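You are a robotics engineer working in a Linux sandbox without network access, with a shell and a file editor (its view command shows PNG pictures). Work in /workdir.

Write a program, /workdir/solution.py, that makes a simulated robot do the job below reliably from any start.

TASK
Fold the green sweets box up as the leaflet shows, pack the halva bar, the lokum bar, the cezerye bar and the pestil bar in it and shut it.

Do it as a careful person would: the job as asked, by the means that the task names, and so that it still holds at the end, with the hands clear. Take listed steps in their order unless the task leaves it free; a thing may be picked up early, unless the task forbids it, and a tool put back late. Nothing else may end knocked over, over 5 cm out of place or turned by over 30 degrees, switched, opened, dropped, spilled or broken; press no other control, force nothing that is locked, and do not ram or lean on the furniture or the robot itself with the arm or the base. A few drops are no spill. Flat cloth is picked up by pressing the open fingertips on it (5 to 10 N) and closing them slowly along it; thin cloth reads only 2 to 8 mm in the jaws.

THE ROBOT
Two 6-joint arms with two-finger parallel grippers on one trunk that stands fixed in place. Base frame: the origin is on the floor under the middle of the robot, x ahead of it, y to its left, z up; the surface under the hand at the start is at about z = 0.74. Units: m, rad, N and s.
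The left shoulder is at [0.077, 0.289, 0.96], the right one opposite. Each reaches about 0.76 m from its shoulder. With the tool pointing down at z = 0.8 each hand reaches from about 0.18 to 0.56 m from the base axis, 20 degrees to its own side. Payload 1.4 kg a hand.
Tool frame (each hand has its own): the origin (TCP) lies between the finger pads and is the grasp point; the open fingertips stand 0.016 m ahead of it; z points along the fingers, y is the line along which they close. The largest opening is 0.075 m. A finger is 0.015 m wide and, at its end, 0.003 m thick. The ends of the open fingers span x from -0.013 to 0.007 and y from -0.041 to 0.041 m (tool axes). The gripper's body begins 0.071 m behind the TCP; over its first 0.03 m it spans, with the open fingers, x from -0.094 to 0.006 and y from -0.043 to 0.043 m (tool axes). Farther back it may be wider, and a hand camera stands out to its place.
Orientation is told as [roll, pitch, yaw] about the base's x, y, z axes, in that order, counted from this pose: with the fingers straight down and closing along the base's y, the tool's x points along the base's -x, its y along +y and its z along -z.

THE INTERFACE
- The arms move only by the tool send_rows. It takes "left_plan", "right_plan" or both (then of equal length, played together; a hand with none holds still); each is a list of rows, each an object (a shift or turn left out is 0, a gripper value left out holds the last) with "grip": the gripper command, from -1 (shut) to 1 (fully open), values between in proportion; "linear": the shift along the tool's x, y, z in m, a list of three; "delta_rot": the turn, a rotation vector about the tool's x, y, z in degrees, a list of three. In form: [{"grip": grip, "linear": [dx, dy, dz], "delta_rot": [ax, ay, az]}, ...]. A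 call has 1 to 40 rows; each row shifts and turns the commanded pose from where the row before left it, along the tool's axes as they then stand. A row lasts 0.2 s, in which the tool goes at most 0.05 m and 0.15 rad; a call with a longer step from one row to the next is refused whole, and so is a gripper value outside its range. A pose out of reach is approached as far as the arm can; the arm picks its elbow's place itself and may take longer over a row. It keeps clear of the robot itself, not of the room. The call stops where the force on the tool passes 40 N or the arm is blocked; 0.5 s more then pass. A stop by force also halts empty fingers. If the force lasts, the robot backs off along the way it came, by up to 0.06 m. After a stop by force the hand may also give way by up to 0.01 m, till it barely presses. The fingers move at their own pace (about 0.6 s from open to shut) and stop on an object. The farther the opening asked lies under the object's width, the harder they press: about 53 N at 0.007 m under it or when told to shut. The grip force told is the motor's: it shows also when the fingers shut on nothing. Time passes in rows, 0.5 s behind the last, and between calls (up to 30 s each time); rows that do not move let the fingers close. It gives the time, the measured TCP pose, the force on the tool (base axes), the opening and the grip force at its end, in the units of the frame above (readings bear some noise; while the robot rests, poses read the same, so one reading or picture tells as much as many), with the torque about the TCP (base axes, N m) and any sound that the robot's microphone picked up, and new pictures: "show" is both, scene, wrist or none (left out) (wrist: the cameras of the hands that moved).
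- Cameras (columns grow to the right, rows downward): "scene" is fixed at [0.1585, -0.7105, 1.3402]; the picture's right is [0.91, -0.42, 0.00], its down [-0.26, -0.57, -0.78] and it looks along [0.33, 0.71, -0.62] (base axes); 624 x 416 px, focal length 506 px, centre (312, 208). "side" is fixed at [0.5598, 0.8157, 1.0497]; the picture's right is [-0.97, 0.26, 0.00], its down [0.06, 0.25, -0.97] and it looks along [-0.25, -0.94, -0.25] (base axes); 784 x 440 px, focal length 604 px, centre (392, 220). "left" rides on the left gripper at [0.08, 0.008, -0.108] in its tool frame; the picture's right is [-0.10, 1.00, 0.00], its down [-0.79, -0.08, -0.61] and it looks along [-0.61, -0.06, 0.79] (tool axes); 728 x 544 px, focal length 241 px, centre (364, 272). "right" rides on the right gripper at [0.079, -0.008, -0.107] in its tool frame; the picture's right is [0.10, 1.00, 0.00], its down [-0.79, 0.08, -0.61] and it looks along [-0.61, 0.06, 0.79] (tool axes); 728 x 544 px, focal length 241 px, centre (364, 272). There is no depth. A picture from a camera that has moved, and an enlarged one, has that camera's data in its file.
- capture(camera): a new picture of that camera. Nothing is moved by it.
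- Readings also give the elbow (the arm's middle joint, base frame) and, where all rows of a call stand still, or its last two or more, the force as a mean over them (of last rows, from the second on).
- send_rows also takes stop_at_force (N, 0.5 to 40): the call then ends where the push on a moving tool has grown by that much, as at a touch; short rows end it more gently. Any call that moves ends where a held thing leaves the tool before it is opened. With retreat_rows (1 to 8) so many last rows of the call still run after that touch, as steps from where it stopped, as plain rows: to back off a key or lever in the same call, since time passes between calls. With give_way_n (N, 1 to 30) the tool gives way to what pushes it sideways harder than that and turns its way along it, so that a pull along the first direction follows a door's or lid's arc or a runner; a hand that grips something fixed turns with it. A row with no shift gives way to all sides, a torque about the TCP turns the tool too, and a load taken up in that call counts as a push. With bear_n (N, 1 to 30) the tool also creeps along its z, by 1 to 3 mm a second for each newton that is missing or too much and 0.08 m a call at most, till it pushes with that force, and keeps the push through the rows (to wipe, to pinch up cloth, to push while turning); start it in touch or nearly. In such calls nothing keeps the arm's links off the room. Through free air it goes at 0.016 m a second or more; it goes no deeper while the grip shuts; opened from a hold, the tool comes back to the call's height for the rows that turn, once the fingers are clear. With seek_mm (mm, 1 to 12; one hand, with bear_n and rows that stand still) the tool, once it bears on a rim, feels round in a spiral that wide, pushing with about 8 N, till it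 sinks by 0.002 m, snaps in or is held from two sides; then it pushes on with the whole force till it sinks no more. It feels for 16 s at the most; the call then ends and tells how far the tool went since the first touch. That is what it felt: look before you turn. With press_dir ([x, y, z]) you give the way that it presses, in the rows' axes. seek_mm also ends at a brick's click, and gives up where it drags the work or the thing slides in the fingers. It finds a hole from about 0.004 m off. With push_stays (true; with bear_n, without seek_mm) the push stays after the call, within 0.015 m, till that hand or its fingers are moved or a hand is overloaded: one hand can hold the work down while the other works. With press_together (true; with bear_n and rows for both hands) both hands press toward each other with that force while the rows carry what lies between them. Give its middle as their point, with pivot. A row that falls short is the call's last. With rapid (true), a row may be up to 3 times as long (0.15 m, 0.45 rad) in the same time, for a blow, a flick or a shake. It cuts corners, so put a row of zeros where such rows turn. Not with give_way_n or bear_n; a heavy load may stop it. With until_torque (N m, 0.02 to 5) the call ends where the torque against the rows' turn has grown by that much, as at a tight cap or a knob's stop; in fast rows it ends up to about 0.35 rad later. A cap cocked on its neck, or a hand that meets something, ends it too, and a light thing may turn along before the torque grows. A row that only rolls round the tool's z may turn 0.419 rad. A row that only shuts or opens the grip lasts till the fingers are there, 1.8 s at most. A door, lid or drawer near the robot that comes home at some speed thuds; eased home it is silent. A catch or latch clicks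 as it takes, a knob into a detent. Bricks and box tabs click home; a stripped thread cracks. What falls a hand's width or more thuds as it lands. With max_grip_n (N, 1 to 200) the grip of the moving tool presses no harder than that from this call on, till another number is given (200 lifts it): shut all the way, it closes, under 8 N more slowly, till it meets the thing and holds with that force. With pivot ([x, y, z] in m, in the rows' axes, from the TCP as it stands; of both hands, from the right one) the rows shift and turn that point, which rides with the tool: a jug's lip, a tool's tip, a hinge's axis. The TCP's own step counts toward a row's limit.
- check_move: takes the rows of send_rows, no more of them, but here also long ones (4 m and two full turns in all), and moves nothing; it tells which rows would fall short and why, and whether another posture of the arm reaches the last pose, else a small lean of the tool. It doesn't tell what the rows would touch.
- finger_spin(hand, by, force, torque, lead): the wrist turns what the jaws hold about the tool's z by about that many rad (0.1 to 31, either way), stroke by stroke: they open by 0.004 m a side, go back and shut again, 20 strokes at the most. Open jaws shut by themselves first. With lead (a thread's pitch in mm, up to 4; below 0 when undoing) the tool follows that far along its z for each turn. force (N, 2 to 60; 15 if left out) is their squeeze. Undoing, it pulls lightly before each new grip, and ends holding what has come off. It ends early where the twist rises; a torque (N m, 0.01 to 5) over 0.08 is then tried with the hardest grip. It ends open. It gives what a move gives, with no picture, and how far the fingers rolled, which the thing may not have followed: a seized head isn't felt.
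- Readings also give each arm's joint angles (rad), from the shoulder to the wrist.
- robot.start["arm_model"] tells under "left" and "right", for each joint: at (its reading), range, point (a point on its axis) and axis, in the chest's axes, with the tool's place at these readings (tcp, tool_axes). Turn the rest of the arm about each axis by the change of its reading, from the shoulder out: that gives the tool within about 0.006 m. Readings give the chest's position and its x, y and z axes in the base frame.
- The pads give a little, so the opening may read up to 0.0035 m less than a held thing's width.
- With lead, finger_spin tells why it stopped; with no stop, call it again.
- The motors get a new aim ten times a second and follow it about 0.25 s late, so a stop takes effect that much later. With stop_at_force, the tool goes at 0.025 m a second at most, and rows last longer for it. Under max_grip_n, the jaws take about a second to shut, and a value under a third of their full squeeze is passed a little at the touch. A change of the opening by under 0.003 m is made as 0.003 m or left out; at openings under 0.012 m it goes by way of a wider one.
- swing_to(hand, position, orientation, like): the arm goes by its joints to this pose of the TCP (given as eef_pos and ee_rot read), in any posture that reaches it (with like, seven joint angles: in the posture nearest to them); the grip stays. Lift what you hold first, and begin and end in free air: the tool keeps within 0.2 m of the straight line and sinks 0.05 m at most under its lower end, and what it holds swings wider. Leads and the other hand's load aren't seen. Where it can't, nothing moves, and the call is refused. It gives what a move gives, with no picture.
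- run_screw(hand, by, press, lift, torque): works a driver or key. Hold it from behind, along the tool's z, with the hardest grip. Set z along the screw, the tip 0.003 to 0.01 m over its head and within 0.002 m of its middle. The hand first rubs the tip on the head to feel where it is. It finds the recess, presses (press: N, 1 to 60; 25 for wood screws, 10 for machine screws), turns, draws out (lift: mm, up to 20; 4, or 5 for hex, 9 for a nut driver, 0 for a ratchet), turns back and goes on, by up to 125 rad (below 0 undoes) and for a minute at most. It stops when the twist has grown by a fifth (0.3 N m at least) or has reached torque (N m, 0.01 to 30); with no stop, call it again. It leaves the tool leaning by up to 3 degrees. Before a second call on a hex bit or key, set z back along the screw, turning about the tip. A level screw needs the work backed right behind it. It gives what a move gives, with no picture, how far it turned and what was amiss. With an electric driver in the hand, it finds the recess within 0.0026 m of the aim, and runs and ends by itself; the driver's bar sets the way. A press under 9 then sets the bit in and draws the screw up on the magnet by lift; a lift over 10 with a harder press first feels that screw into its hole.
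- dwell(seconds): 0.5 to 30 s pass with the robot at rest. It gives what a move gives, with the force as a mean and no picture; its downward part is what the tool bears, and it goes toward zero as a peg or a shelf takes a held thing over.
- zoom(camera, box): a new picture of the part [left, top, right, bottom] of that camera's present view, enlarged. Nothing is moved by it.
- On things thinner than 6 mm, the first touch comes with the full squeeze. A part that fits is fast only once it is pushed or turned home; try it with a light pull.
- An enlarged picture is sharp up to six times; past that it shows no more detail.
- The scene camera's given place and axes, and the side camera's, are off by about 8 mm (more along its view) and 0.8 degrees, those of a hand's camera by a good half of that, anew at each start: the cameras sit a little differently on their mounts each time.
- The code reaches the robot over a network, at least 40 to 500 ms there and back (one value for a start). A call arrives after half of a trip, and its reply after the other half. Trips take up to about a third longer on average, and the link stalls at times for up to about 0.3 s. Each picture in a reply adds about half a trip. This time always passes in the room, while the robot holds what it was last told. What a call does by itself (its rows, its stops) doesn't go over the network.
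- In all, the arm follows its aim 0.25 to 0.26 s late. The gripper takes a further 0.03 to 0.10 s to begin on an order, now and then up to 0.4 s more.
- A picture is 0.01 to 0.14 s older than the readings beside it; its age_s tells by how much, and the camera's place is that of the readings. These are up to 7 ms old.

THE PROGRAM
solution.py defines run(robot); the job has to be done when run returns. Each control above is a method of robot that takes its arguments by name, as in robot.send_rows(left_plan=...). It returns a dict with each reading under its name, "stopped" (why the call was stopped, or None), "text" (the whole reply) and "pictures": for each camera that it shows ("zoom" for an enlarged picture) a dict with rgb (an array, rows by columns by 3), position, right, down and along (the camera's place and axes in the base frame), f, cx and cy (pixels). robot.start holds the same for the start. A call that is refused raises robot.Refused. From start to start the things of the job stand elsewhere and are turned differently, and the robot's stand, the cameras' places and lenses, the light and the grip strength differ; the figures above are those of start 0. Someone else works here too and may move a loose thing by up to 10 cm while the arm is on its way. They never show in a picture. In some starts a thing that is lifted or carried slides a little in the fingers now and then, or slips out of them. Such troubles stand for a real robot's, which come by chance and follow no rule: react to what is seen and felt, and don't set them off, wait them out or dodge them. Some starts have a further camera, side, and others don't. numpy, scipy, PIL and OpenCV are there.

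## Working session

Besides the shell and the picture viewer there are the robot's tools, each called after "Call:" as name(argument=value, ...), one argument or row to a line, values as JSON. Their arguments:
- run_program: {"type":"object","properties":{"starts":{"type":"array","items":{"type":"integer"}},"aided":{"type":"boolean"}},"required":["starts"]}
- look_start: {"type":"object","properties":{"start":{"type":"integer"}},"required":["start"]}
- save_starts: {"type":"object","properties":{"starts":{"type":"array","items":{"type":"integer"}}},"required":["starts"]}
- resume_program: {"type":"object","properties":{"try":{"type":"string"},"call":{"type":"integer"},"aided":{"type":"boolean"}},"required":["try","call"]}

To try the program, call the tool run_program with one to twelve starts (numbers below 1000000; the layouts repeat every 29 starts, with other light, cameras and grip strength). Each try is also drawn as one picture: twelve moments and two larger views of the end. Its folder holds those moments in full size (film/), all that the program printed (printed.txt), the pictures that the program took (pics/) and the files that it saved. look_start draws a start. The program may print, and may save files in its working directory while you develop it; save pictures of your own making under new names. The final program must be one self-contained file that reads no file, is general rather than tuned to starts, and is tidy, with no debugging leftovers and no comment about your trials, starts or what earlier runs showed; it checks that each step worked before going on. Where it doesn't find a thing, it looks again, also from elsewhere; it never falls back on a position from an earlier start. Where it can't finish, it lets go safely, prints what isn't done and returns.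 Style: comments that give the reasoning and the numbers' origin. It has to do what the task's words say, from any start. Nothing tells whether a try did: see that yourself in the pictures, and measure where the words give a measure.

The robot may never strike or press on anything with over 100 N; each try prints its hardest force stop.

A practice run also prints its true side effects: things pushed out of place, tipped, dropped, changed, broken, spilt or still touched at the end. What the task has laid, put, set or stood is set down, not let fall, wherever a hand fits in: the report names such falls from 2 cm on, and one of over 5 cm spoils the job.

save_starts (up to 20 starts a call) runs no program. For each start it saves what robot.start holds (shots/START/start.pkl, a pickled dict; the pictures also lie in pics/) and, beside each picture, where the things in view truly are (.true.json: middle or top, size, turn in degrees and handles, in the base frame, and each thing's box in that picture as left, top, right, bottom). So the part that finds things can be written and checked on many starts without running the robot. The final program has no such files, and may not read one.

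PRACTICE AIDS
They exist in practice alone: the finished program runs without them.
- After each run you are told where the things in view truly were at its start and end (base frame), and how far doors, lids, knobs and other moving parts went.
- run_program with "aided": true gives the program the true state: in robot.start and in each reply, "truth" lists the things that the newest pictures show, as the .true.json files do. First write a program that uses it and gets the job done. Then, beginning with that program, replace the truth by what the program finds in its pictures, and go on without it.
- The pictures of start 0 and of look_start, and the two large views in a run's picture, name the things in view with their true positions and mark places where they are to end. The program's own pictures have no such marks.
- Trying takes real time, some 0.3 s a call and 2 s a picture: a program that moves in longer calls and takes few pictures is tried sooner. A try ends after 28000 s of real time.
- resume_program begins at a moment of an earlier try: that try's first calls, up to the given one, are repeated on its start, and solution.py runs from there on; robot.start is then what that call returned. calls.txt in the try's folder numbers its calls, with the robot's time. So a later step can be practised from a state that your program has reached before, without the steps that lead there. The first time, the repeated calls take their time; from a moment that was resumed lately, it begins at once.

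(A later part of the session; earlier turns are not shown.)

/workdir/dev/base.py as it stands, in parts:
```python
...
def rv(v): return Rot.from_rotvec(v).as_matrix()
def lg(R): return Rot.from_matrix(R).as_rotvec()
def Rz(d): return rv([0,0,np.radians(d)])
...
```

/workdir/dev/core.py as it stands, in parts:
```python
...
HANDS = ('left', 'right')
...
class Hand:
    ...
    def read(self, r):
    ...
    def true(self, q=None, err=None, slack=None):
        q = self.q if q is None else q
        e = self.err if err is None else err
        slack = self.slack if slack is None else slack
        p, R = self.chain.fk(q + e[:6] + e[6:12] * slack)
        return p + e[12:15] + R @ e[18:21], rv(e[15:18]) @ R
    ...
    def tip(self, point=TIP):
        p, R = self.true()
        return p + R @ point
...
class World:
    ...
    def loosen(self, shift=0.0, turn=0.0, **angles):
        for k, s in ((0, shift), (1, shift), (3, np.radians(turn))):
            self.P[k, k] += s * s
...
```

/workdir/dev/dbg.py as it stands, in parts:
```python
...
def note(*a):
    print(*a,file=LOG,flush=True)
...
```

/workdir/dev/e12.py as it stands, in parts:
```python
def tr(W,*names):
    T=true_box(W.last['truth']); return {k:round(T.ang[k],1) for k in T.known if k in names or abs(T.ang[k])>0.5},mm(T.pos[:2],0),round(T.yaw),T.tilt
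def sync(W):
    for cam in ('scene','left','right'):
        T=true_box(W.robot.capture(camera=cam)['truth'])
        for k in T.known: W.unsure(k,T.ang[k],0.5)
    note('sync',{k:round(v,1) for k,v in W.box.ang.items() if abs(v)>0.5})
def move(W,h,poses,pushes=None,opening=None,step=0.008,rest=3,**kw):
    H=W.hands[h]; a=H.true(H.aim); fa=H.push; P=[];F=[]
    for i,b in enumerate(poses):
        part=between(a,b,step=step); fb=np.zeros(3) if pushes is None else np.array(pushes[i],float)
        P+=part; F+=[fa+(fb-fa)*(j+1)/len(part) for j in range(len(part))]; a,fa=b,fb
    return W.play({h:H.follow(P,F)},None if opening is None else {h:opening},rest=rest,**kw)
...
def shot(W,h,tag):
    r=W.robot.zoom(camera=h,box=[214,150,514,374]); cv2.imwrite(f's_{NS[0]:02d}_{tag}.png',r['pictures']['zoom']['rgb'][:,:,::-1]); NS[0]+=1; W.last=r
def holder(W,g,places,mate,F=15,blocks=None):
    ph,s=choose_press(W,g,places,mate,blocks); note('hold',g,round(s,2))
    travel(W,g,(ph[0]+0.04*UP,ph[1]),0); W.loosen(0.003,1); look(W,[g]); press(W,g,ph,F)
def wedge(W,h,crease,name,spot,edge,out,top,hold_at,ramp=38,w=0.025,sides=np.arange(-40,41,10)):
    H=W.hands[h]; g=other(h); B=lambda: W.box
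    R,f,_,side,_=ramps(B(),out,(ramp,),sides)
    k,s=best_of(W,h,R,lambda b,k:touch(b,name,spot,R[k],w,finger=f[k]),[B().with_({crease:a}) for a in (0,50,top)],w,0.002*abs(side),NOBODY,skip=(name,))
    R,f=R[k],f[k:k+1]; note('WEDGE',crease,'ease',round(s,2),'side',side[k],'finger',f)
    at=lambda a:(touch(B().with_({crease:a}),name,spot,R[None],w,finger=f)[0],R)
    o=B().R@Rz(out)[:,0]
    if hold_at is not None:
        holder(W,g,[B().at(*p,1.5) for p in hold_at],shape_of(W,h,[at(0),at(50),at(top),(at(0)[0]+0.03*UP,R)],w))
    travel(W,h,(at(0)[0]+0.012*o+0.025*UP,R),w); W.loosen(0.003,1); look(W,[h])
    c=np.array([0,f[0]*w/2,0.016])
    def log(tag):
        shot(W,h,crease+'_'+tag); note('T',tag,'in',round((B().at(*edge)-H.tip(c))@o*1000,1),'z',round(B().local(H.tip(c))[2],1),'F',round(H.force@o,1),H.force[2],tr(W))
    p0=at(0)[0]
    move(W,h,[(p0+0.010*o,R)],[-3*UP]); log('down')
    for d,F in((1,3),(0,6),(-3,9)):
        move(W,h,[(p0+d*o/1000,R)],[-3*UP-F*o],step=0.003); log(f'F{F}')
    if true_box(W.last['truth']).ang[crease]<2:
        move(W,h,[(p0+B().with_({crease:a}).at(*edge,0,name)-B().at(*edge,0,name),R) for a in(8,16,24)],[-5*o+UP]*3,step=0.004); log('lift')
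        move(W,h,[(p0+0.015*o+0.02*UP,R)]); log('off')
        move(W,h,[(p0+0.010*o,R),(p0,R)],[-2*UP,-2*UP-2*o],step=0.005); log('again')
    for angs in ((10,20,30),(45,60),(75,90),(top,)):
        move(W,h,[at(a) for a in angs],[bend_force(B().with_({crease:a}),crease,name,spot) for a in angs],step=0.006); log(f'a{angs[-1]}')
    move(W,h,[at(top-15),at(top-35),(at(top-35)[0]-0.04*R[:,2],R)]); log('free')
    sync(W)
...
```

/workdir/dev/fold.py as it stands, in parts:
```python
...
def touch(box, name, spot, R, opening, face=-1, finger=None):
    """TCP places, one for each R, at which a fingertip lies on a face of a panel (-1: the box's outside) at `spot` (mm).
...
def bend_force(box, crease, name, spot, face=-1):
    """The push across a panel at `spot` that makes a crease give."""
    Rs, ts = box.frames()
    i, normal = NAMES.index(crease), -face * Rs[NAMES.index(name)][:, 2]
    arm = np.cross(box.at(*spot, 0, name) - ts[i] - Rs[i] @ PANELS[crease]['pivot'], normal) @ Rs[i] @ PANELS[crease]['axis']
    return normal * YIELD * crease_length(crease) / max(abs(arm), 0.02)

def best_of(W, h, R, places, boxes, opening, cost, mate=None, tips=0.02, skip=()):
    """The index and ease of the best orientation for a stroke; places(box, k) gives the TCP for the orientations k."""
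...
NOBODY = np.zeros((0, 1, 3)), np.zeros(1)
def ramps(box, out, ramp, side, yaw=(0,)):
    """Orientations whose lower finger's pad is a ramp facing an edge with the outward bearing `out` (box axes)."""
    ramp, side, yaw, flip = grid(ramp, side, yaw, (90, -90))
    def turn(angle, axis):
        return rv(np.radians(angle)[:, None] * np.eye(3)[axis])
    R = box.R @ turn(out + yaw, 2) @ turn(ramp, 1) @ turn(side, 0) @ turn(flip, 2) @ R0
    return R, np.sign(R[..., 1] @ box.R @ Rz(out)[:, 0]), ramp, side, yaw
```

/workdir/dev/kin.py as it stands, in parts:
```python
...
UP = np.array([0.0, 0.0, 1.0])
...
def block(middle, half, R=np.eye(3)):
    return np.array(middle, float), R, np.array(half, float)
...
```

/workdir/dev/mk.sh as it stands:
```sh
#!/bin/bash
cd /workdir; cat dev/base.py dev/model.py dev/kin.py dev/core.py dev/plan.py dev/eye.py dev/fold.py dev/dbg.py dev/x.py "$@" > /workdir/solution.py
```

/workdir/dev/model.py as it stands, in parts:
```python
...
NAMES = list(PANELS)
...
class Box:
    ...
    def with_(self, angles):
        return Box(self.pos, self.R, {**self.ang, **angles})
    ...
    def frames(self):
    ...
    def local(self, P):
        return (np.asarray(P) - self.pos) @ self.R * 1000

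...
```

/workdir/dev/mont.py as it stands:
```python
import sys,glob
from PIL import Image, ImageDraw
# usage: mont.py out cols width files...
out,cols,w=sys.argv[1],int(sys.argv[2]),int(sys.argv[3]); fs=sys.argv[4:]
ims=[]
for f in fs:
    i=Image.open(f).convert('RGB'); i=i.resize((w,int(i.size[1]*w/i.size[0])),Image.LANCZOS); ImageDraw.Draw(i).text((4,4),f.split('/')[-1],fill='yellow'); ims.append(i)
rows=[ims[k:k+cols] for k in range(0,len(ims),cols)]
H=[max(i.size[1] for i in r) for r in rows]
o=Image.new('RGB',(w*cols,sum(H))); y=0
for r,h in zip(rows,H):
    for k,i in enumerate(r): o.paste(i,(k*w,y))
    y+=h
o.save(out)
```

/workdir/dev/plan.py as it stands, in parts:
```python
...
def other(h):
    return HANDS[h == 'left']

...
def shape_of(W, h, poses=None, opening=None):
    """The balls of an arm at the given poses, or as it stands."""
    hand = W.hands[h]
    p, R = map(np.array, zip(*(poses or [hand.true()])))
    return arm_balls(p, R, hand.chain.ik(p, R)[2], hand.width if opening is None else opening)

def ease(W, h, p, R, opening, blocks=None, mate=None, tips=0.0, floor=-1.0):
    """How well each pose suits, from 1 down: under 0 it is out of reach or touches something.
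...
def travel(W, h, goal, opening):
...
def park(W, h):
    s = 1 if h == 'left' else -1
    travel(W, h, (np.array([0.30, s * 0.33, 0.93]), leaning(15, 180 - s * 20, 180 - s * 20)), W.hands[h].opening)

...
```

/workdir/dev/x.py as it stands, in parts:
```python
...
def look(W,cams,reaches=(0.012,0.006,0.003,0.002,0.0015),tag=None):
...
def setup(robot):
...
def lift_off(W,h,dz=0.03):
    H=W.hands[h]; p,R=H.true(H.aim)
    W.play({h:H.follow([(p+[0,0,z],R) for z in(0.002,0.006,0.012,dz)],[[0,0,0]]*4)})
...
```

```bash
cd /workdir; R=$(ls -d runs/* | tail -1); cut -c1-200 $R/log.txt
```

```text
left eye shift [-0.5, -2.2, 2.0] 0.69094455
right eye shift [1.5, -2.7, 0.5] 0.44970322
start (1111, 1456) [460.6, -61.6, 740.6] -6.0
   truth [464.0, -66.0] -7.0 z 0.741 tilt 0 {}
WEDGE fear+ ease 1.0 side 20 finger [-1.]
hold left 1.0
look ['left'] (218, 296) [462.4, -61.3, 740.5] -5.8 {}
   truth [464.0, -66.0] -7.0 z 0.741 tilt 0 {}
press left t 11.6 tip [-7.2, -1.0, -4.4] off aim [-6.0, 2.4, -6.4] dq [2.0, 9.0, 6.0, 9.0, -3.0, 1.0] F [4.4, -3.7, 17.4] w 0.0
look ['right'] (146, 175) [462.1, -61.2, 740.6] -5.9 {}
   truth [464.0, -66.0] -7.0 z 0.741 tilt 0 {}
T down in -15.7 z 1.5 F 2.4 8.7 ({}, [464.0, -66.0], -7, 0)
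T F3 in -10.1 z 1.8 F 7.5 8.4 ({}, [464.0, -66.0], -7, 0)
T F6 in 5.2 z 2.4 F 5.2 5.8 ({}, [465.0, -64.0], -6, 0)
T F9 in 9.4 z 2.6 F 7.8 5.0 ({'fear+': 0.8}, [465.0, -63.0], -5, 0)
T lift in 24.6 z 29.3 F 1.8 -4.7 ({'fear+': 0.6}, [465.0, -62.0], -5, 0)
T off in -14.6 z 22.7 F -1.3 1.2 ({'fear+': 0.6}, [465.0, -62.0], -5, 0)
T again in -10.2 z 2.1 F 5.5 7.3 ({'fear+': 0.6}, [465.0, -62.0], -5, 0)
T a30 in 19.0 z 19.4 F 0.6 -3.3 ({}, [465.0, -62.0], -5, 0)
T a60 in 39.0 z 37.9 F 1.0 -2.6 ({}, [465.0, -62.0], -5, 0)
T a90 in 60.7 z 44.5 F 1.3 -0.9 ({}, [465.0, -62.0], -5, 0)
T a105 in 72.8 z 48.4 F 2.5 1.4 ({}, [465.0, -62.0], -5, 0)
T free in 15.8 z 66.5 F -2.2 -2.1 ({}, [465.0, -62.0], -5, 0)
sync {}
WEDGE fear- ease 1.0 side 0 finger [-1.]
look ['right'] (175, 364) [463.3, -61.0, 740.6] -5.3 {}
   truth [465.0, -62.0] -5.0 z 0.741 tilt 0 {}
T down in -13.8 z 0.7 F 2.6 10.2 ({}, [465.0, -62.0], -5, 0)
T F3 in -7.9 z 1.0 F 8.3 10.5 ({}, [465.0, -62.0], -5, 0)
T F6 in -0.3 z 1.1 F 4.3 4.6 ({}, [465.0, -62.0], -5, 0)
T F9 in 7.5 z 1.1 F 6.1 5.1 ({}, [466.0, -60.0], -6, 0)
T lift in 15.3 z 30.3 F 0.0 -3.8 ({}, [466.0, -60.0], -6, 0)
T off in -11.0 z 23.2 F -1.7 2.5 ({}, [466.0, -60.0], -6, 0)
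T again in -8.3 z 1.2 F 9.5 10.7 ({}, [466.0, -60.0], -6, 0)
T a30 in 16.4 z 20.3 F 0.9 -4.1 ({}, [466.0, -60.0], -6, 0)
T a60 in 36.4 z 42.2 F 1.1 -3.5 ({}, [466.0, -60.0], -6, 0)
T a90 in 61.2 z 50.3 F 1.6 -1.9 ({}, [466.0, -60.0], -6, 0)
T a105 in 71.7 z 46.8 F 2.7 2.2 ({}, [466.0, -60.0], -6, 0)
T free in 14.9 z 74.4 F -1.2 -3.1 ({}, [466.0, -60.0], -6, 0)
sync {}
WEDGE front ease 1.0 side 0 finger [-1.]
look ['right'] (234, 335) [463.9, -58.0, 740.6] -6.2 {}
   truth [466.0, -60.0] -6.0 z 0.741 tilt 0 {}
T down in -18.3 z 0.9 F 3.4 7.2 ({}, [466.0, -60.0], -6, 0)
T F3 in -11.0 z 1.7 F 6.0 3.8 ({}, [466.0, -60.0], -6, 0)
T F6 in 3.1 z 1.9 F 4.8 2.2 ({}, [466.0, -59.0], -6, 0)
T F9 in 4.6 z 2.4 F 7.9 0.9 ({}, [466.0, -59.0], -6, 0)
T lift in 20.6 z 44.2 F 0.0 -3.8 ({}, [466.0, -59.0], -6, 0)
T off in -14.5 z 23.8 F -2.4 1.1 ({}, [466.0, -59.0], -6, 0)
T again in -4.0 z 2.2 F 2.8 -0.1 ({}, [466.0, -59.0], -6, 0)
T a30 in 24.5 z 38.3 F 0.0 -3.1 ({}, [466.0, -59.0], -6, 0)
T a60 in 60.7 z 73.8 F 0.6 -3.3 ({}, [466.0, -59.0], -6, 0)
T a90 in 104.0 z 83.3 F 1.4 0.7 ({}, [466.0, -59.0], -6, 0)
T a100 in 117.5 z 84.8 F 2.1 1.1 ({}, [466.0, -59.0], -6, 0)
T free in 33.9 z 101.3 F -0.2 -4.1 ({}, [466.0, -59.0], -6, 0)
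sync {}
```

```bash
cd /workdir; R=$(ls -d runs/* | tail -1); python3 dev/mont.py /tmp/m.png 4 380 $R/s_0[0-3]* $R/s_1[2-5]* $R/s_2[4-7]*
```

```text
(no output)
```

View /tmp/m.png

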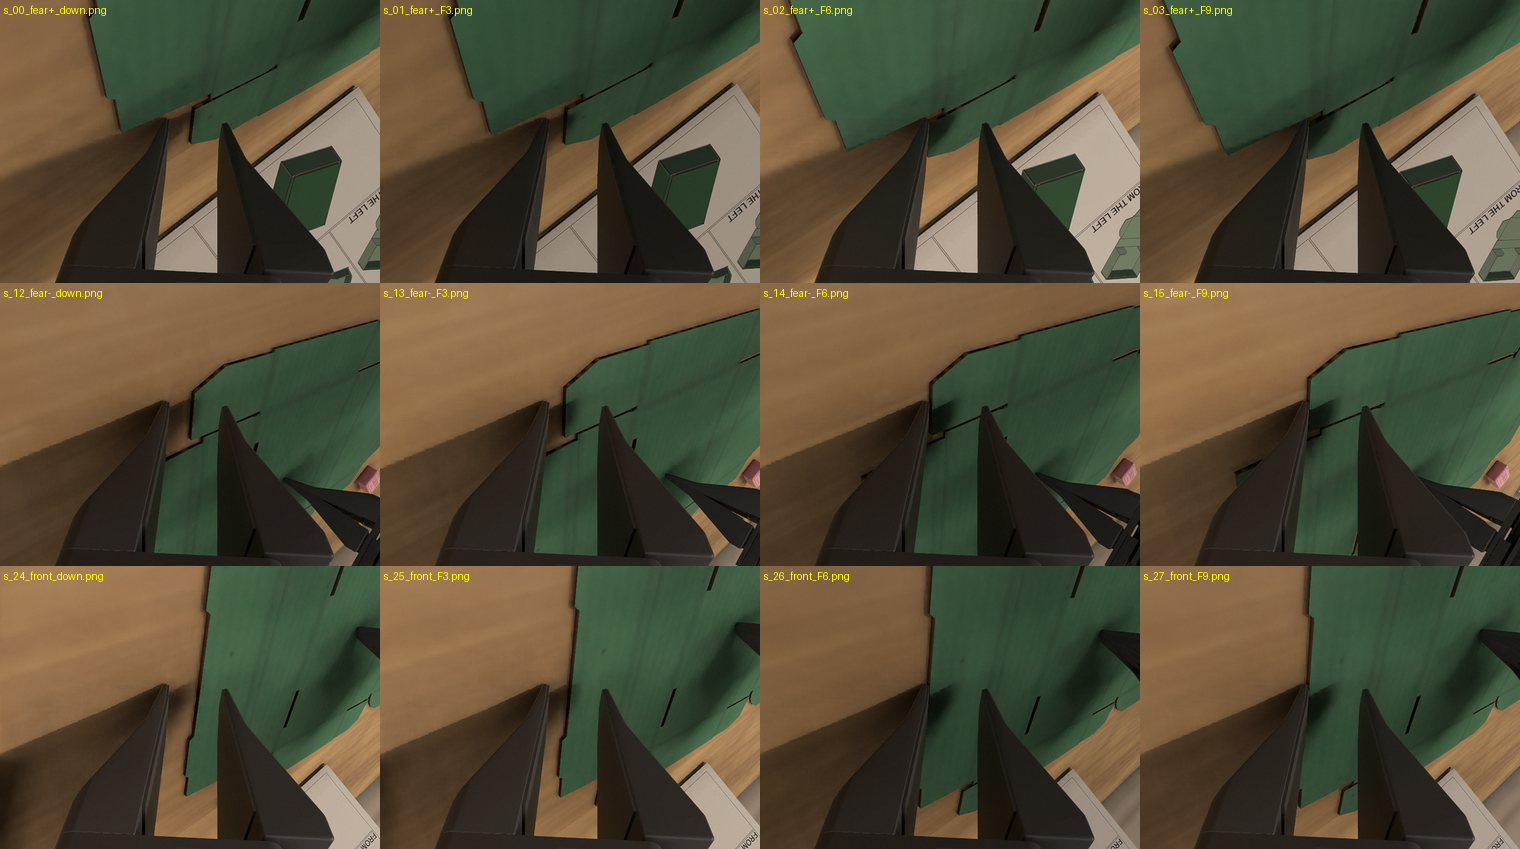

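```bash
cd /workdir; python3 - <<'E'
s=open('dev/e12.py').read()
a=s.index('def wedge')
open('dev/x.py','a').write(s[:a])
E
cat > dev/e13.py <<'E'
def flift(W,h,crease,name,spot,edge,out,hold_at,ramp,N,top=36,w=0.025,sides=np.arange(-40,41,10),turn=0):
    H=W.hands[h]; g=other(h); B=lambda: W.box
    R,f,_,side,_=ramps(B(),out,(ramp,),sides)
    k,s=best_of(W,h,R,lambda b,k:touch(b,name,spot,R[k],w,finger=f[k]),[B().with_({crease:a}) for a in (0,40)],w,0.004*abs(side),NOBODY,skip=(name,))
    R,f=R[k],f[k:k+1]; note('LIFT',crease,'ramp',ramp,'N',N,'ease',round(s,2),'side',side[k],'finger',f)
    if s<0: return
    o=B().R@Rz(out)[:,0]
    c=np.array([0.0005-0.0055*np.clip(R[2,0]*10,-1,1),f[0]*w/2,0.016])
    at=lambda a:(B().with_({crease:a}).at(*edge,-1.5+2.3*np.sin(np.radians(max(ramp,0))),name)-R@c,R)
    if hold_at is not None:
        park(W,h)
        holder(W,g,[B().at(*p,1.5) for p in hold_at],shape_of(W,h,[at(0),at(40),(at(0)[0]+0.03*UP,R)],w),18)
    travel(W,h,(at(0)[0]+0.008*o+0.02*UP,R),w); W.loosen(0.003,1); look(W,[h])
    def log(tag,pic=True):
        shot(W,h,crease+'_'+tag); note('T',tag,'in',round((B().at(*edge)-H.tip(c))@o*1000,1),'z',round(B().local(H.tip(c))[2],1),'F',round(H.force@o,1),H.force[2],tr(W))
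    p0=at(0)[0]
    move(W,h,[(p0+0.005*o,R)],[-2*UP]); log('down')
    move(W,h,[(p0,R),(p0-0.001*o,R)],[-2*UP-5*o,-2*UP-(N+2)*o],step=0.002); log('in')
    d=min((H.true()[0]-p0)@o,0)*o
    for a in np.arange(6,top+1,6):
        b=B().with_({crease:a}); along=b.at(*(np.array(edge)-Rz(out)[:2,0]),0,name)-b.at(*edge,0,name)
        move(W,h,[(at(a)[0]+d,R)],[N*along*1000+bend_force(b,crease,name,edge)*min(a/15,1)],step=0.003,rest=2); log(f'a{a}')
    p=H.true(H.aim)[0]
    move(W,h,[(p+0.015*o,R),(p+0.02*o+0.02*UP,R)]); log('off'); sync(W)
def run(robot):
    W=setup(robot); B=lambda: W.box
    W.things['leaflet']=block((0.78,-0.15,0.87),(0.1,0.25,0.13))
    flift(W,'right','fear+','fear+',(116,-110),(116,-120.6),-90,[(0,0),(0,30)],10,5)
    flift(W,'right','fear-','fear-',(-116,-110),(-116,-120.6),-90,None,36,5)
    flift(W,'right','front','inner',(0,-148),(0,-159.9),-90,None,20,6)
    flift(W,'right','side-','side-',(-131,-10),(-141.5,-10),180,None,10,8)
E
dev/mk.sh dev/e13.py
```

```text
(no output)
```

Call:
run_program(
  starts=[6],
  aided=true,
)

```text
start 6: the program ran to its end; ended at 113 s after 99 calls; force stops 0; side effects: gb box is still touched; picture: runs/022_start6/film.png
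truly, at the start (base frame, m): green sweets box middle [0.464, -0.066, 0.741], turned -7.0 degrees; halva bar middle [0.325, 0.258, 0.749], turned 101.0 degrees; green sweets box inside top [0.465, -0.064, 0.743], turned -7.0 degrees; lokum bar middle [0.646, 0.208, 0.749], turned 42.0 degrees; cezerye bar middle [0.475, -0.354, 0.749], turned 151.0 degrees; pestil bar middle [0.342, -0.355, 0.749], turned -141.0 degrees; green sweets box left back ear middle [0.357, 0.036, 0.741], turned to 0.0 degrees (shut 90.0, open 0.0); green sweets box left front ear middle [0.336, -0.143, 0.741], turned to -0.0 degrees (shut 90.0, open 0.0); green sweets box left lid wing middle [0.377, 0.122, 0.741], turned to 0.0 degrees (shut 90.0, open 0.0); green sweets box inner wall middle [0.448, -0.205, 0.741], turned to 0.0 degrees (shut 90.0, open 0.0); green sweets box left side middle [0.346, -0.052, 0.741], turned to 0.0 degrees (shut 90.0, open 0.0); green sweets box wall top middle [0.451, -0.18, 0.741], turned to -0.0 degrees (shut 90.0, open 0.0); green sweets box front wall middle [0.454, -0.155, 0.741], turned to -0.0 degrees (shut 90.0, open 0.0); green sweets box back wall middle [0.475, 0.023, 0.741], turned to -0.0 degrees (shut 90.0, open 0.0); green sweets box lid middle [0.485, 0.106, 0.741], turned to -0.0 degrees (shut 90.0, open 0.0); green sweets box lid flap middle [0.494, 0.185, 0.741], turned to 0.0 degrees (shut 90.0, open 0.0)
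truly, at the end (base frame, m): green sweets box middle [0.464, -0.063, 0.741], turned -7.0 degrees; halva bar middle [0.325, 0.258, 0.749], turned 101.0 degrees; green sweets box inside top [0.465, -0.061, 0.743], turned -7.0 degrees; lokum bar middle [0.646, 0.208, 0.749], turned 42.0 degrees; cezerye bar middle [0.475, -0.354, 0.749], turned 151.0 degrees; pestil bar middle [0.342, -0.355, 0.749], turned -141.0 degrees; green sweets box front wall middle [0.453, -0.152, 0.742], turned to 0.0 degrees (shut 90.0, open 0.0); green sweets box back wall middle [0.476, 0.025, 0.741], turned to 0.0 degrees (shut 90.0, open 0.0); green sweets box wall top middle [0.45, -0.177, 0.742], turned to 0.2 degrees (shut 90.0, open 0.0); green sweets box right side middle [0.583, -0.078, 0.742], turned to 0.0 degrees (shut 90.0, open 0.0); green sweets box left side middle [0.346, -0.048, 0.742], turned to 0.0 degrees (shut 90.0, open 0.0); green sweets box inner wall middle [0.447, -0.203, 0.742], turned to 0.4 degrees (shut 90.0, open 0.0); green sweets box right front ear middle [0.571, -0.169, 0.743], turned to 3.9 degrees (shut 90.0, open 0.0); green sweets box right back ear middle [0.594, 0.01, 0.742], turned to 0.0 degrees (shut 90.0, open 0.0); green sweets box left front ear middle [0.335, -0.139, 0.742], turned to 0.4 degrees (shut 90.0, open 0.0); green sweets box left back ear middle [0.358, 0.04, 0.742], turned to 0.0 degrees (shut 90.0, open 0.0)
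truly, parts that move: green sweets box left back ear turns from 90 (shut) to 0 (open) degrees: 0 at the start, 0 to 0 on the way, 0 at the end; green sweets box left front ear turns from 90 (shut) to 0 (open) degrees: -0 at the start, -0 to 0.9 on the way, 0.4 at the end; green sweets box left lid wing turns from 90 (shut) to 0 (open) degrees: 0 at the start, 0 to 0 on the way, 0 at the end; green sweets box inner wall turns from 90 (shut) to 0 (open) degrees: 0 at the start, 0 to 3.2 on the way, 0.4 at the end; green sweets box left side turns from 90 (shut) to 0 (open) degrees: 0 at the start, 0 to 0 on the way, 0 at the end; green sweets box wall top turns from 90 (shut) to 0 (open) degrees: -0 at the start, -0 to 3.8 on the way, 0.2 at the end; green sweets box front wall turns from 90 (shut) to 0 (open) degrees: -0 at the start, -0 to 5.6 on the way, 0 at the end; green sweets box back wall turns from 90 (shut) to 0 (open) degrees: -0 at the start, -0 to -0 on the way, 0 at the end
```

```bash
cd /workdir; R=$(ls -d runs/* | tail -1); grep -v "truth\|^look" $R/log.txt | cut -c1-170
```

```text
left eye shift [-0.5, -2.2, 2.0] 0.69094455
right eye shift [1.5, -2.7, 0.5] 0.44928125
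start (1111, 1456) [460.6, -61.6, 740.6] -6.0
LIFT fear+ ramp 10 N 5 ease 1.0 side 20 finger [-1.]
hold left 1.0
press left t 13.5 tip [-0.7, -6.0, -6.5] off aim [-8.2, 2.5, -8.6] dq [4.0, 14.0, 2.0, 16.0, -10.0, 1.0] F [2.1, -2.3, 20.9] w 0.0
T down in -8.8 z -0.7 F 4.7 5.1 ({}, [464.0, -66.0], -7, 0)
T in in 4.3 z -0.1 F 8.7 3.9 ({}, [464.0, -66.0], -7, 0)
T a6 in 4.1 z 3.8 F 6.5 -2.2 ({'fear+': 2.5}, [464.0, -66.0], -7, 0)
T a12 in 4.4 z 4.9 F 6.1 -3.8 ({'fear+': 3.5}, [464.0, -66.0], -7, 0)
T a18 in 4.7 z 5.9 F 5.0 -3.0 ({'fear+': 4.2}, [464.0, -66.0], -7, 0)
T a24 in 5.1 z 9.2 F 5.5 -2.9 ({'fear+': 7.2}, [464.0, -65.0], -6, 0)
T a30 in 6.3 z 13.9 F 6.0 -3.0 ({'fear+': 12.0}, [464.0, -65.0], -6, 0)
T a36 in 7.9 z 20.6 F 6.3 -2.3 ({'fear+': 18.9}, [464.0, -65.0], -6, 0)
T off in -6.2 z 46.0 F -0.7 -4.1 ({'fear+': 3.9}, [464.0, -65.0], -6, 0)
sync {'fear+': 3.9}
LIFT fear- ramp 36 N 5 ease 1.0 side 0 finger [-1.]
T down in -7.1 z 1.7 F 3.6 10.5 ({'fear+': 3.9}, [464.0, -65.0], -6, 0)
T in in 4.1 z 2.2 F 5.7 7.5 ({'fear+': 3.9}, [464.0, -64.0], -7, 0)
T a6 in 4.6 z 4.9 F 5.4 -3.8 ({'fear-': 0.9, 'fear+': 3.9}, [464.0, -64.0], -7, 0)
T a12 in 15.0 z 15.8 F 0.3 -3.0 ({'fear+': 3.9}, [464.0, -64.0], -7, 0)
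T a18 in 16.3 z 20.2 F 1.0 -3.9 ({'fear+': 3.9}, [464.0, -64.0], -7, 0)
T a24 in 18.5 z 25.3 F 0.4 -3.5 ({'fear+': 3.9}, [464.0, -64.0], -7, 0)
T a30 in 21.9 z 31.1 F 0.8 -4.3 ({'fear+': 3.9}, [464.0, -64.0], -7, 0)
T a36 in 24.5 z 36.2 F 0.6 -3.5 ({'fear+': 3.9}, [464.0, -64.0], -7, 0)
T off in -1.8 z 56.1 F -1.0 -4.1 ({'fear+': 3.9}, [464.0, -64.0], -7, 0)
sync {'fear+': 3.9}
LIFT front ramp 20 N 6 ease 1.0 side 0 finger [-1.]
T down in -8.1 z 0.5 F 2.9 6.7 ({'fear+': 3.9}, [464.0, -64.0], -7, 0)
T in in 4.7 z 1.1 F 7.9 5.9 ({'fear+': 3.9}, [464.0, -63.0], -7, 0)
T a6 in 5.1 z 5.9 F 7.0 -4.3 ({'front': 1.9, 'fear+': 3.9}, [464.0, -63.0], -7, 0)
T a12 in 6.1 z 16.9 F 6.4 -3.3 ({'inner': 3.2, 'top': 3.8, 'front': 5.6, 'fear+': 3.9}, [464.0, -63.0], -7, 0)
T a18 in 35.1 z 32.8 F -1.7 -3.0 ({'fear+': 3.9}, [464.0, -63.0], -7, 0)
T a24 in 39.2 z 40.8 F 0.5 -3.2 ({'fear+': 3.9}, [464.0, -63.0], -7, 0)
T a30 in 43.2 z 46.5 F 1.6 -3.9 ({'fear+': 3.9}, [464.0, -63.0], -7, 0)
T a36 in 48.5 z 53.1 F 1.6 -2.7 ({'fear+': 3.9}, [464.0, -63.0], -7, 0)
T off in 7.0 z 72.8 F -1.4 -2.9 ({'fear+': 3.9}, [464.0, -63.0], -7, 0)
sync {'fear+': 3.9}
LIFT side- ramp 10 N 8 ease 1.0 side 0 finger [1.]
tight way right -2.38
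STOP None ['right hand out of reach, approached as far as the arm can: row 14 (row 14: the arm would meet the other arm; short by 0.006 m and 0.035 rad)']
STOP None ['right hand out of reach, approached as far as the arm can: row 1 (row 1: the arm would meet the other arm; short by 0.013 m and 0.052 rad)']
T down in 36.4 z 153.6 F 2.6 3.8 ({'fear+': 3.9}, [464.0, -63.0], -7, 0)
STOP None ['right hand out of reach, approached as far as the arm can: row 1 (row 1: the arm would meet the other arm; short by 0.007 m and 0.017 rad)']
T in in 36.6 z 153.7 F 3.3 4.0 ({'fear+': 3.9}, [464.0, -63.0], -7, 0)
STOP None ['right hand out of reach, approached as far as the arm can: row 1 (row 1: the arm would meet the other arm; short by 0.008 m and 0.035 rad)']
T a6 in 36.8 z 153.7 F 2.5 3.5 ({'fear+': 3.9}, [464.0, -63.0], -7, 0)
STOP None ['right hand out of reach, approached as far as the arm can: row 1 (row 1: the arm would meet the other arm; short by 0.01 m and 0.035 rad)']
T a12 in 37.2 z 153.8 F 2.4 3.6 ({'fear+': 3.9}, [464.0, -63.0], -7, 0)
STOP None ['right hand out of reach, approached as far as the arm can: row 1 (row 1: the arm would meet the other arm; short by 0.01 m and 0.035 rad)']
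T a18 in 37.3 z 153.8 F 3.0 3.3 ({'fear+': 3.9}, [464.0, -63.0], -7, 0)
STOP None ['right hand out of reach, approached as far as the arm can: row 1 (row 1: the arm would meet the other arm; short by 0.011 m and 0.035 rad)']
T a24 in 37.5 z 153.8 F 3.5 3.5 ({'fear+': 3.9}, [464.0, -63.0], -7, 0)
STOP None ['right hand out of reach, approached as far as the arm can: row 1 (row 1: the arm would meet the other arm; short by 0.011 m and 0.035 rad)']
T a30 in 37.6 z 153.9 F 2.0 3.6 ({'fear+': 3.9}, [464.0, -63.0], -7, 0)
STOP None ['right hand out of reach, approached as far as the arm can: row 1 (row 1: the arm would meet the other arm; short by 0.011 m and 0.035 rad)']
T a36 in 37.8 z 154.1 F 1.9 3.2 ({'fear+': 3.9}, [464.0, -63.0], -7, 0)
STOP None ['right hand out of reach, approached as far as the arm can: row 1 (row 1: the arm would meet the other arm; short by 0.006 m and 0.105 rad)']
T off in 38.2 z 154.2 F 0.0 3.7 ({'fear+': 3.9}, [464.0, -63.0], -7, 0)
sync {'fear+': 3.9}
```

```bash
cd /workdir; cat > dev/e14.py <<'E'
def flift(W,crease,name,edges,out,hold_at,ramp,N,top=36,w=0.025,sides=np.arange(-40,41,10),follow=1.0,chain={},step=6):
    B=lambda: W.box
    R,f,_,side,_=ramps(B(),out,(ramp,),sides); o=B().R@Rz(out)[:,0]
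    def bent(a): return B().with_({crease:B().ang[crease]+a,**{n:k*min(a,15) for n,k in chain.items()}})
    def poses(b,edge,R,f):
        i=NAMES.index(name); Q=rv(follow*lg(b.frames()[0][i]@B().frames()[0][i].T))
        c=np.stack([0.0005-0.0055*np.clip(R[:,2,0]*10,-1,1),f*w/2,0*f+0.016],-1); R=Q@R
        return b.at(*edge,-1.5+3*np.sin(np.radians(max(ramp,0))),name)-(R@c[...,None])[...,0],R,c
    best=None
    for h in HANDS:
        for edge in edges:
            s=np.min([ease(W,h,*poses(bent(a),edge,R,f)[:2],w,[],NOBODY,0.02) for a in(0,top)],0); k=np.argmax(s-0.004*abs(side)); t=s[k]-0.004*abs(side[k])
            if best is None or t>best[0]: best=t,h,edge,k
    s,h,edge,k=best; H=W.hands[h]; g=other(h)
    note('LIFT',crease,h,edge,'ramp',ramp,'N',N,'ease',round(s,2),'side',side[k],'finger',f[k])
    if s<-0.1: return
    at=lambda a:tuple(x[0] for x in poses(bent(a),edge,R[k:k+1],f[k:k+1])[:2]); c=poses(B(),edge,R[k:k+1],f[k:k+1])[2][0]; R1=R[k]
    for x in HANDS:
        if W.hands[x].push[2]<-1: lift_off(W,x)
    park(W,h)
    holder(W,g,[B().at(*p,1.5) for p in hold_at],shape_of(W,h,[at(0),at(top/2),at(top),(at(0)[0]+0.03*UP,R1)],w),20)
    travel(W,h,(at(0)[0]+0.008*o+0.02*UP,R1),w); W.loosen(0.003,1); look(W,[h])
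    def log(tag):
        shot(W,h,crease+'_'+tag); note('T',tag,'in',round((B().at(*edge)-H.tip(c))@o*1000,1),'z',round(B().local(H.tip(c))[2],1),'F',round(H.force@o,1),H.force[2],'rot lag',np.round(np.degrees(lg(H.true()[1]@H.true(H.aim)[1].T)),1),tr(W))
    p0=at(0)[0]
    move(W,h,[(p0+0.005*o,R1)],[-2*UP]); log('down')
    move(W,h,[(p0,R1),(p0-0.001*o,R1)],[-2*UP-5*o,-2*UP-(N+2)*o],step=0.002); log('in')
    d=min((H.tip(c)-p0-R1@c)@o,0)*o
    for a in np.arange(step,top+1,step):
        b=bent(a); along=b.at(*(np.array(edge)-Rz(out)[:2,0]),0,name)-b.at(*edge,0,name)
        move(W,h,[(at(a)[0]+d,at(a)[1])],[N*along*1000+bend_force(b,crease,name,edge)*min(a/15,1)+1.5*UP],step=0.003,rest=2); log(f'a{a}')
    p,R2=H.true(H.aim)
    move(W,h,[(p+0.015*o,R2),(p+0.02*o+0.02*UP,R2)]); log('off'); sync(W)
def run(robot):
    W=setup(robot); B=lambda: W.box
    W.things['leaflet']=block((0.72,-0.15,0.87),(0.1,0.25,0.13))
    flift(W,'side+','side+',[(141.5,-30),(141.5,0),(141.5,30)],0,[(0,0),(-30,0),(-50,0)],5,8)
    flift(W,'side-','side-',[(-141.5,-30),(-141.5,0),(-141.5,30)],180,[(0,0),(30,0),(50,0)],0,10,follow=0.5)
    flift(W,'front','inner',[(0,-159.9)],-90,[(0,0),(0,30)],5,6,top=24,chain={'top':0.65,'inner':0.57},follow=0.7,step=4)
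E
dev/mk.sh dev/e14.py
```

```text
(no output)
```

Call:
run_program(
  starts=[20],
  aided=true,
)

```text
start 20: the program ran to its end; ended at 105 s after 88 calls; force stops 0; side effects: gb box is still touched; picture: runs/023_start20/film.png
truly, at the start (base frame, m): green sweets box middle [0.354, -0.071, 0.741], turned 0.0 degrees; halva bar middle [0.273, 0.258, 0.749], turned -1.0 degrees; green sweets box inside top [0.354, -0.069, 0.743], turned 0.0 degrees; lokum bar middle [0.446, 0.293, 0.749], turned 77.0 degrees; cezerye bar middle [0.25, -0.302, 0.749], turned -4.0 degrees; pestil bar middle [0.401, -0.289, 0.749], turned -174.0 degrees; green sweets box inner wall middle [0.354, -0.212, 0.741], turned to 0.0 degrees (shut 90.0, open 0.0); green sweets box wall top middle [0.354, -0.186, 0.741], turned to -0.0 degrees (shut 90.0, open 0.0); green sweets box front wall middle [0.354, -0.16, 0.741], turned to -0.0 degrees (shut 90.0, open 0.0); green sweets box left front ear middle [0.235, -0.163, 0.741], turned to -0.0 degrees (shut 90.0, open 0.0); green sweets box left lid wing middle [0.245, 0.105, 0.741], turned to 0.0 degrees (shut 90.0, open 0.0); green sweets box left back ear middle [0.235, 0.018, 0.741], turned to 0.0 degrees (shut 90.0, open 0.0); green sweets box lid middle [0.354, 0.102, 0.741], turned to -0.0 degrees (shut 90.0, open 0.0); green sweets box back wall middle [0.354, 0.018, 0.741], turned to -0.0 degrees (shut 90.0, open 0.0); green sweets box right front ear middle [0.473, -0.163, 0.741], turned to -0.0 degrees (shut 90.0, open 0.0); green sweets box left side middle [0.235, -0.071, 0.741], turned to 0.0 degrees (shut 90.0, open 0.0)
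truly, at the end (base frame, m): green sweets box middle [0.353, -0.071, 0.741], turned 0.0 degrees; halva bar middle [0.273, 0.258, 0.749], turned -1.0 degrees; green sweets box inside top [0.353, -0.069, 0.743], turned 0.0 degrees; lokum bar middle [0.446, 0.293, 0.749], turned 77.0 degrees; cezerye bar middle [0.25, -0.302, 0.749], turned -4.0 degrees; pestil bar middle [0.342, -0.265, 0.749], turned -175.0 degrees; green sweets box inner wall middle [0.353, -0.212, 0.742], turned to 0.0 degrees (shut 90.0, open 0.0); green sweets box wall top middle [0.353, -0.186, 0.742], turned to -0.2 degrees (shut 90.0, open 0.0); green sweets box back wall middle [0.353, 0.018, 0.742], turned to 0.0 degrees (shut 90.0, open 0.0); green sweets box front wall middle [0.353, -0.16, 0.742], turned to 0.1 degrees (shut 90.0, open 0.0); green sweets box left side middle [0.234, -0.071, 0.742], turned to 0.0 degrees (shut 90.0, open 0.0); green sweets box right side middle [0.472, -0.071, 0.744], turned to 7.3 degrees (shut 90.0, open 0.0); green sweets box left back ear middle [0.235, 0.018, 0.742], turned to 0.0 degrees (shut 90.0, open 0.0); green sweets box right front ear middle [0.472, -0.163, 0.744], turned to 0.0 degrees (shut 90.0, open 0.0); green sweets box right back ear middle [0.472, 0.017, 0.744], turned to 0.0 degrees (shut 90.0, open 0.0); green sweets box left front ear middle [0.234, -0.163, 0.742], turned to 0.0 degrees (shut 90.0, open 0.0)
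truly, parts that move: green sweets box inner wall turns from 90 (shut) to 0 (open) degrees: 0 at the start, 0 to 7.8 on the way, 0 at the end; green sweets box wall top turns from 90 (shut) to 0 (open) degrees: -0 at the start, -0.2 to 8.9 on the way, -0.2 at the end; green sweets box front wall turns from 90 (shut) to 0 (open) degrees: -0 at the start, -0 to 11.9 on the way, 0.1 at the end; green sweets box left front ear turns from 90 (shut) to 0 (open) degrees: -0 at the start, -0 to -0 on the way, 0 at the end; green sweets box left lid wing turns from 90 (shut) to 0 (open) degrees: 0 at the start, 0 to 0 on the way, 0 at the end; green sweets box left back ear turns from 90 (shut) to 0 (open) degrees: 0 at the start, 0 to 0 on the way, 0 at the end; green sweets box lid turns from 90 (shut) to 0 (open) degrees: -0 at the start, -0 to -0 on the way, -0 at the end; green sweets box back wall turns from 90 (shut) to 0 (open) degrees: -0 at the start, -0 to -0 on the way, 0 at the end
```

```bash
cd /workdir; R=$(ls -d runs/* | tail -1); grep -v "truth\|^look" $R/log.txt | cut -c1-170 | head -60
```

```text
left eye shift [-6.2, 1.1, 2.9] 0.70333934
right eye shift [4.2, 2.8, -2.0] 0.72942775
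start (1322, 1456) [360.5, -70.7, 741.1] 0.3
LIFT side+ right (141.5, -30) ramp 5 N 8 ease 0.87 side 0 finger -1.0
hold left 1.0
press left t 13.5 tip [1.4, 4.6, -1.7] off aim [-5.6, 4.6, -5.3] dq [9.0, 6.0, 1.0, 27.0, 8.0, -0.0] F [-2.4, 3.3, 23.4] w 0.0
T down in -4.8 z 0.1 F 10.2 2.2 rot lag [-0.2  0.1 -0.1] ({}, [354.0, -71.0], 0, 0)
T in in 2.9 z 0.1 F 16.4 1.7 rot lag [ 0.2 -0.2 -0.3] ({}, [354.0, -71.0], 0, 0)
T a6 in 2.3 z 5.6 F 13.4 -2.4 rot lag [-0.3 -0.4  0.1] ({'side+': 6.3}, [354.0, -71.0], 0, 0)
T a12 in 3.0 z 10.0 F 14.4 -2.3 rot lag [-0.2 -0.5 -0. ] ({'side+': 12.0}, [354.0, -71.0], 0, 0)
T a18 in 4.1 z 14.5 F 14.4 -2.6 rot lag [-0.2 -0.6  0.1] ({'side+': 18.1}, [354.0, -71.0], 0, 0)
T a24 in 5.6 z 18.8 F 13.7 -1.8 rot lag [ 0.  -0.4 -0. ] ({'side+': 24.1}, [354.0, -71.0], 0, 0)
T a30 in 35.8 z 12.5 F 6.2 1.0 rot lag [-2.1  4.9 -0.1] ({'side+': 7.3}, [354.0, -71.0], 0, 0)
T a36 in 38.5 z 15.0 F 5.7 2.0 rot lag [-2.4  5.3  0.1] ({'side+': 7.3}, [354.0, -71.0], 0, 0)
T off in -10.9 z 43.7 F -1.1 -3.8 rot lag [0.2 0.2 0.3] ({'side+': 7.3}, [354.0, -71.0], 0, 0)
sync {'side+': 7.3}
LIFT side- left (-141.5, -30) ramp 0 N 10 ease 1.0 side 0 finger -1.0
hold right 0.61
press right t 55.1 tip [45.8, 0.5, -0.8] off aim [-2.1, -2.6, -4.0] dq [3.0, 1.0, 8.0, -3.0, 21.0, 3.0] F [-1.8, -0.9, 24.4] w 0.0
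tight way left -0.27
STOP None ['left hand out of reach, approached as far as the arm can: row 22 (row 22: the arm would meet the other arm; short by 0.005 m and 0.017 rad)']
STOP None ['left hand out of reach, approached as far as the arm can: row 1 (row 1: the arm would meet the other arm; short by 0.011 m and 0.035 rad)']
T down in 36.8 z 140.2 F 3.4 -0.4 rot lag [0. 0. 0.] ({'side+': 7.3}, [353.0, -71.0], 0, 0)
STOP None ['left hand out of reach, approached as far as the arm can: row 1 (row 1: the arm would meet the other arm; short by 0.011 m and 0.035 rad)']
T in in 36.8 z 140.2 F 3.6 -1.0 rot lag [0. 0. 0.] ({'side+': 7.3}, [353.0, -71.0], 0, 0)
STOP None ['left hand out of reach, approached as far as the arm can: row 1 (row 1: the arm would meet the other arm; short by 0.011 m and 0.035 rad)']
T a6 in 36.8 z 140.3 F 2.9 -0.7 rot lag [0. 0. 0.] ({'side+': 7.3}, [353.0, -71.0], 0, 0)
STOP None ['left hand out of reach, approached as far as the arm can: row 1 (row 1: the arm would meet the other arm; short by 0.013 m and 0.035 rad)']
T a12 in 36.8 z 140.3 F 3.6 -1.1 rot lag [0. 0. 0.] ({'side+': 7.3}, [353.0, -71.0], 0, 0)
STOP None ['left hand out of reach, approached as far as the arm can: row 1 (row 1: the arm would meet the other arm; short by 0.011 m and 0.035 rad)']
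T a18 in 36.8 z 140.3 F 2.8 -1.0 rot lag [0. 0. 0.] ({'side+': 7.3}, [353.0, -71.0], 0, 0)
STOP None ['left hand out of reach, approached as far as the arm can: row 1 (row 1: the arm would meet the other arm; short by 0.01 m and 0.035 rad)']
T a24 in 36.8 z 140.3 F 3.9 0.3 rot lag [0. 0. 0.] ({'side+': 7.3}, [353.0, -71.0], 0, 0)
STOP None ['left hand out of reach, approached as far as the arm can: row 1 (row 1: the arm would meet the other arm; short by 0.008 m and 0.017 rad)']
T a30 in 36.7 z 140.3 F 4.1 -0.7 rot lag [0. 0. 0.] ({'side+': 7.3}, [353.0, -71.0], 0, 0)
out of reach left [ 0.273 -0.096  0.782] -0.057
out of reach left [ 0.273 -0.098  0.78 ] -0.129
out of reach left [ 0.273 -0.1    0.778] -0.243
STOP None ['left hand out of reach, approached as far as the arm can: row 1 (row 1: the arm would meet the other arm; short by 0.008 m and 0.017 rad)']
T a36 in 36.6 z 140.5 F 3.3 -0.9 rot lag [0. 0. 0.] ({'side+': 7.3}, [353.0, -71.0], 0, 0)
T off in 18.1 z 157.0 F -1.0 -2.6 rot lag [-0.5  0.1 -0.8] ({'side+': 7.3}, [353.0, -71.0], 0, 0)
sync {'side+': 7.3}
LIFT front right (0, -159.9) ramp 5 N 6 ease 1.0 side 0 finger -1.0
hold left 1.0
press left t 84.8 tip [-6.0, -0.4, -1.5] off aim [-2.2, -1.3, -4.8] dq [10.0, 16.0, -24.0, 27.0, 15.0, -1.0] F [-1.4, 4.5, 23.4] w 0.0
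T down in -6.0 z -1.6 F 1.6 6.6 rot lag [-0.1  0.1  0. ] ({'side+': 7.3}, [353.0, -71.0], 0, 0)
T in in 4.0 z -0.9 F 8.7 3.6 rot lag [ 0.5 -0.   0. ] ({'side+': 7.3}, [353.0, -71.0], 0, 0)
T a4 in 3.8 z 8.6 F 6.9 -3.7 rot lag [0.3 0.4 0.1] ({'inner': 1.4, 'top': 1.8, 'front': 3.6, 'side+': 7.3}, [353.0, -71.0], 0, 0)
T a8 in 6.0 z 18.4 F 7.8 0.2 rot lag [ 0.1  0.2 -0.1] ({'inner': 4.2, 'top': 4.9, 'front': 7.2, 'side+': 7.3}, [353.0, -71.0], 0, 0)
T a12 in 10.5 z 30.8 F 9.9 1.5 rot lag [0.6 0.2 0. ] ({'inner': 7.8, 'top': 8.9, 'front': 11.9, 'side+': 7.3}, [353.0, -71.0], 0, 0)
T a16 in 47.0 z 35.2 F 3.5 0.8 rot lag [ 7.2 -2.  -0.3] ({'side+': 7.3}, [353.0, -71.0], 0, 0)
T a20 in 49.8 z 38.9 F 4.2 0.6 rot lag [ 7.2 -2.1 -0.8] ({'side+': 7.3}, [353.0, -71.0], 0, 0)
T a24 in 52.5 z 42.4 F 4.4 0.6 rot lag [ 7.4 -2.4 -1. ] ({'side+': 7.3}, [353.0, -71.0], 0, 0)
T off in 0.3 z 67.5 F -1.4 -2.7 rot lag [ 0.3  0.3 -0.2] ({'side+': 7.3}, [353.0, -71.0], 0, 0)
sync {'side+': 7.3}
```

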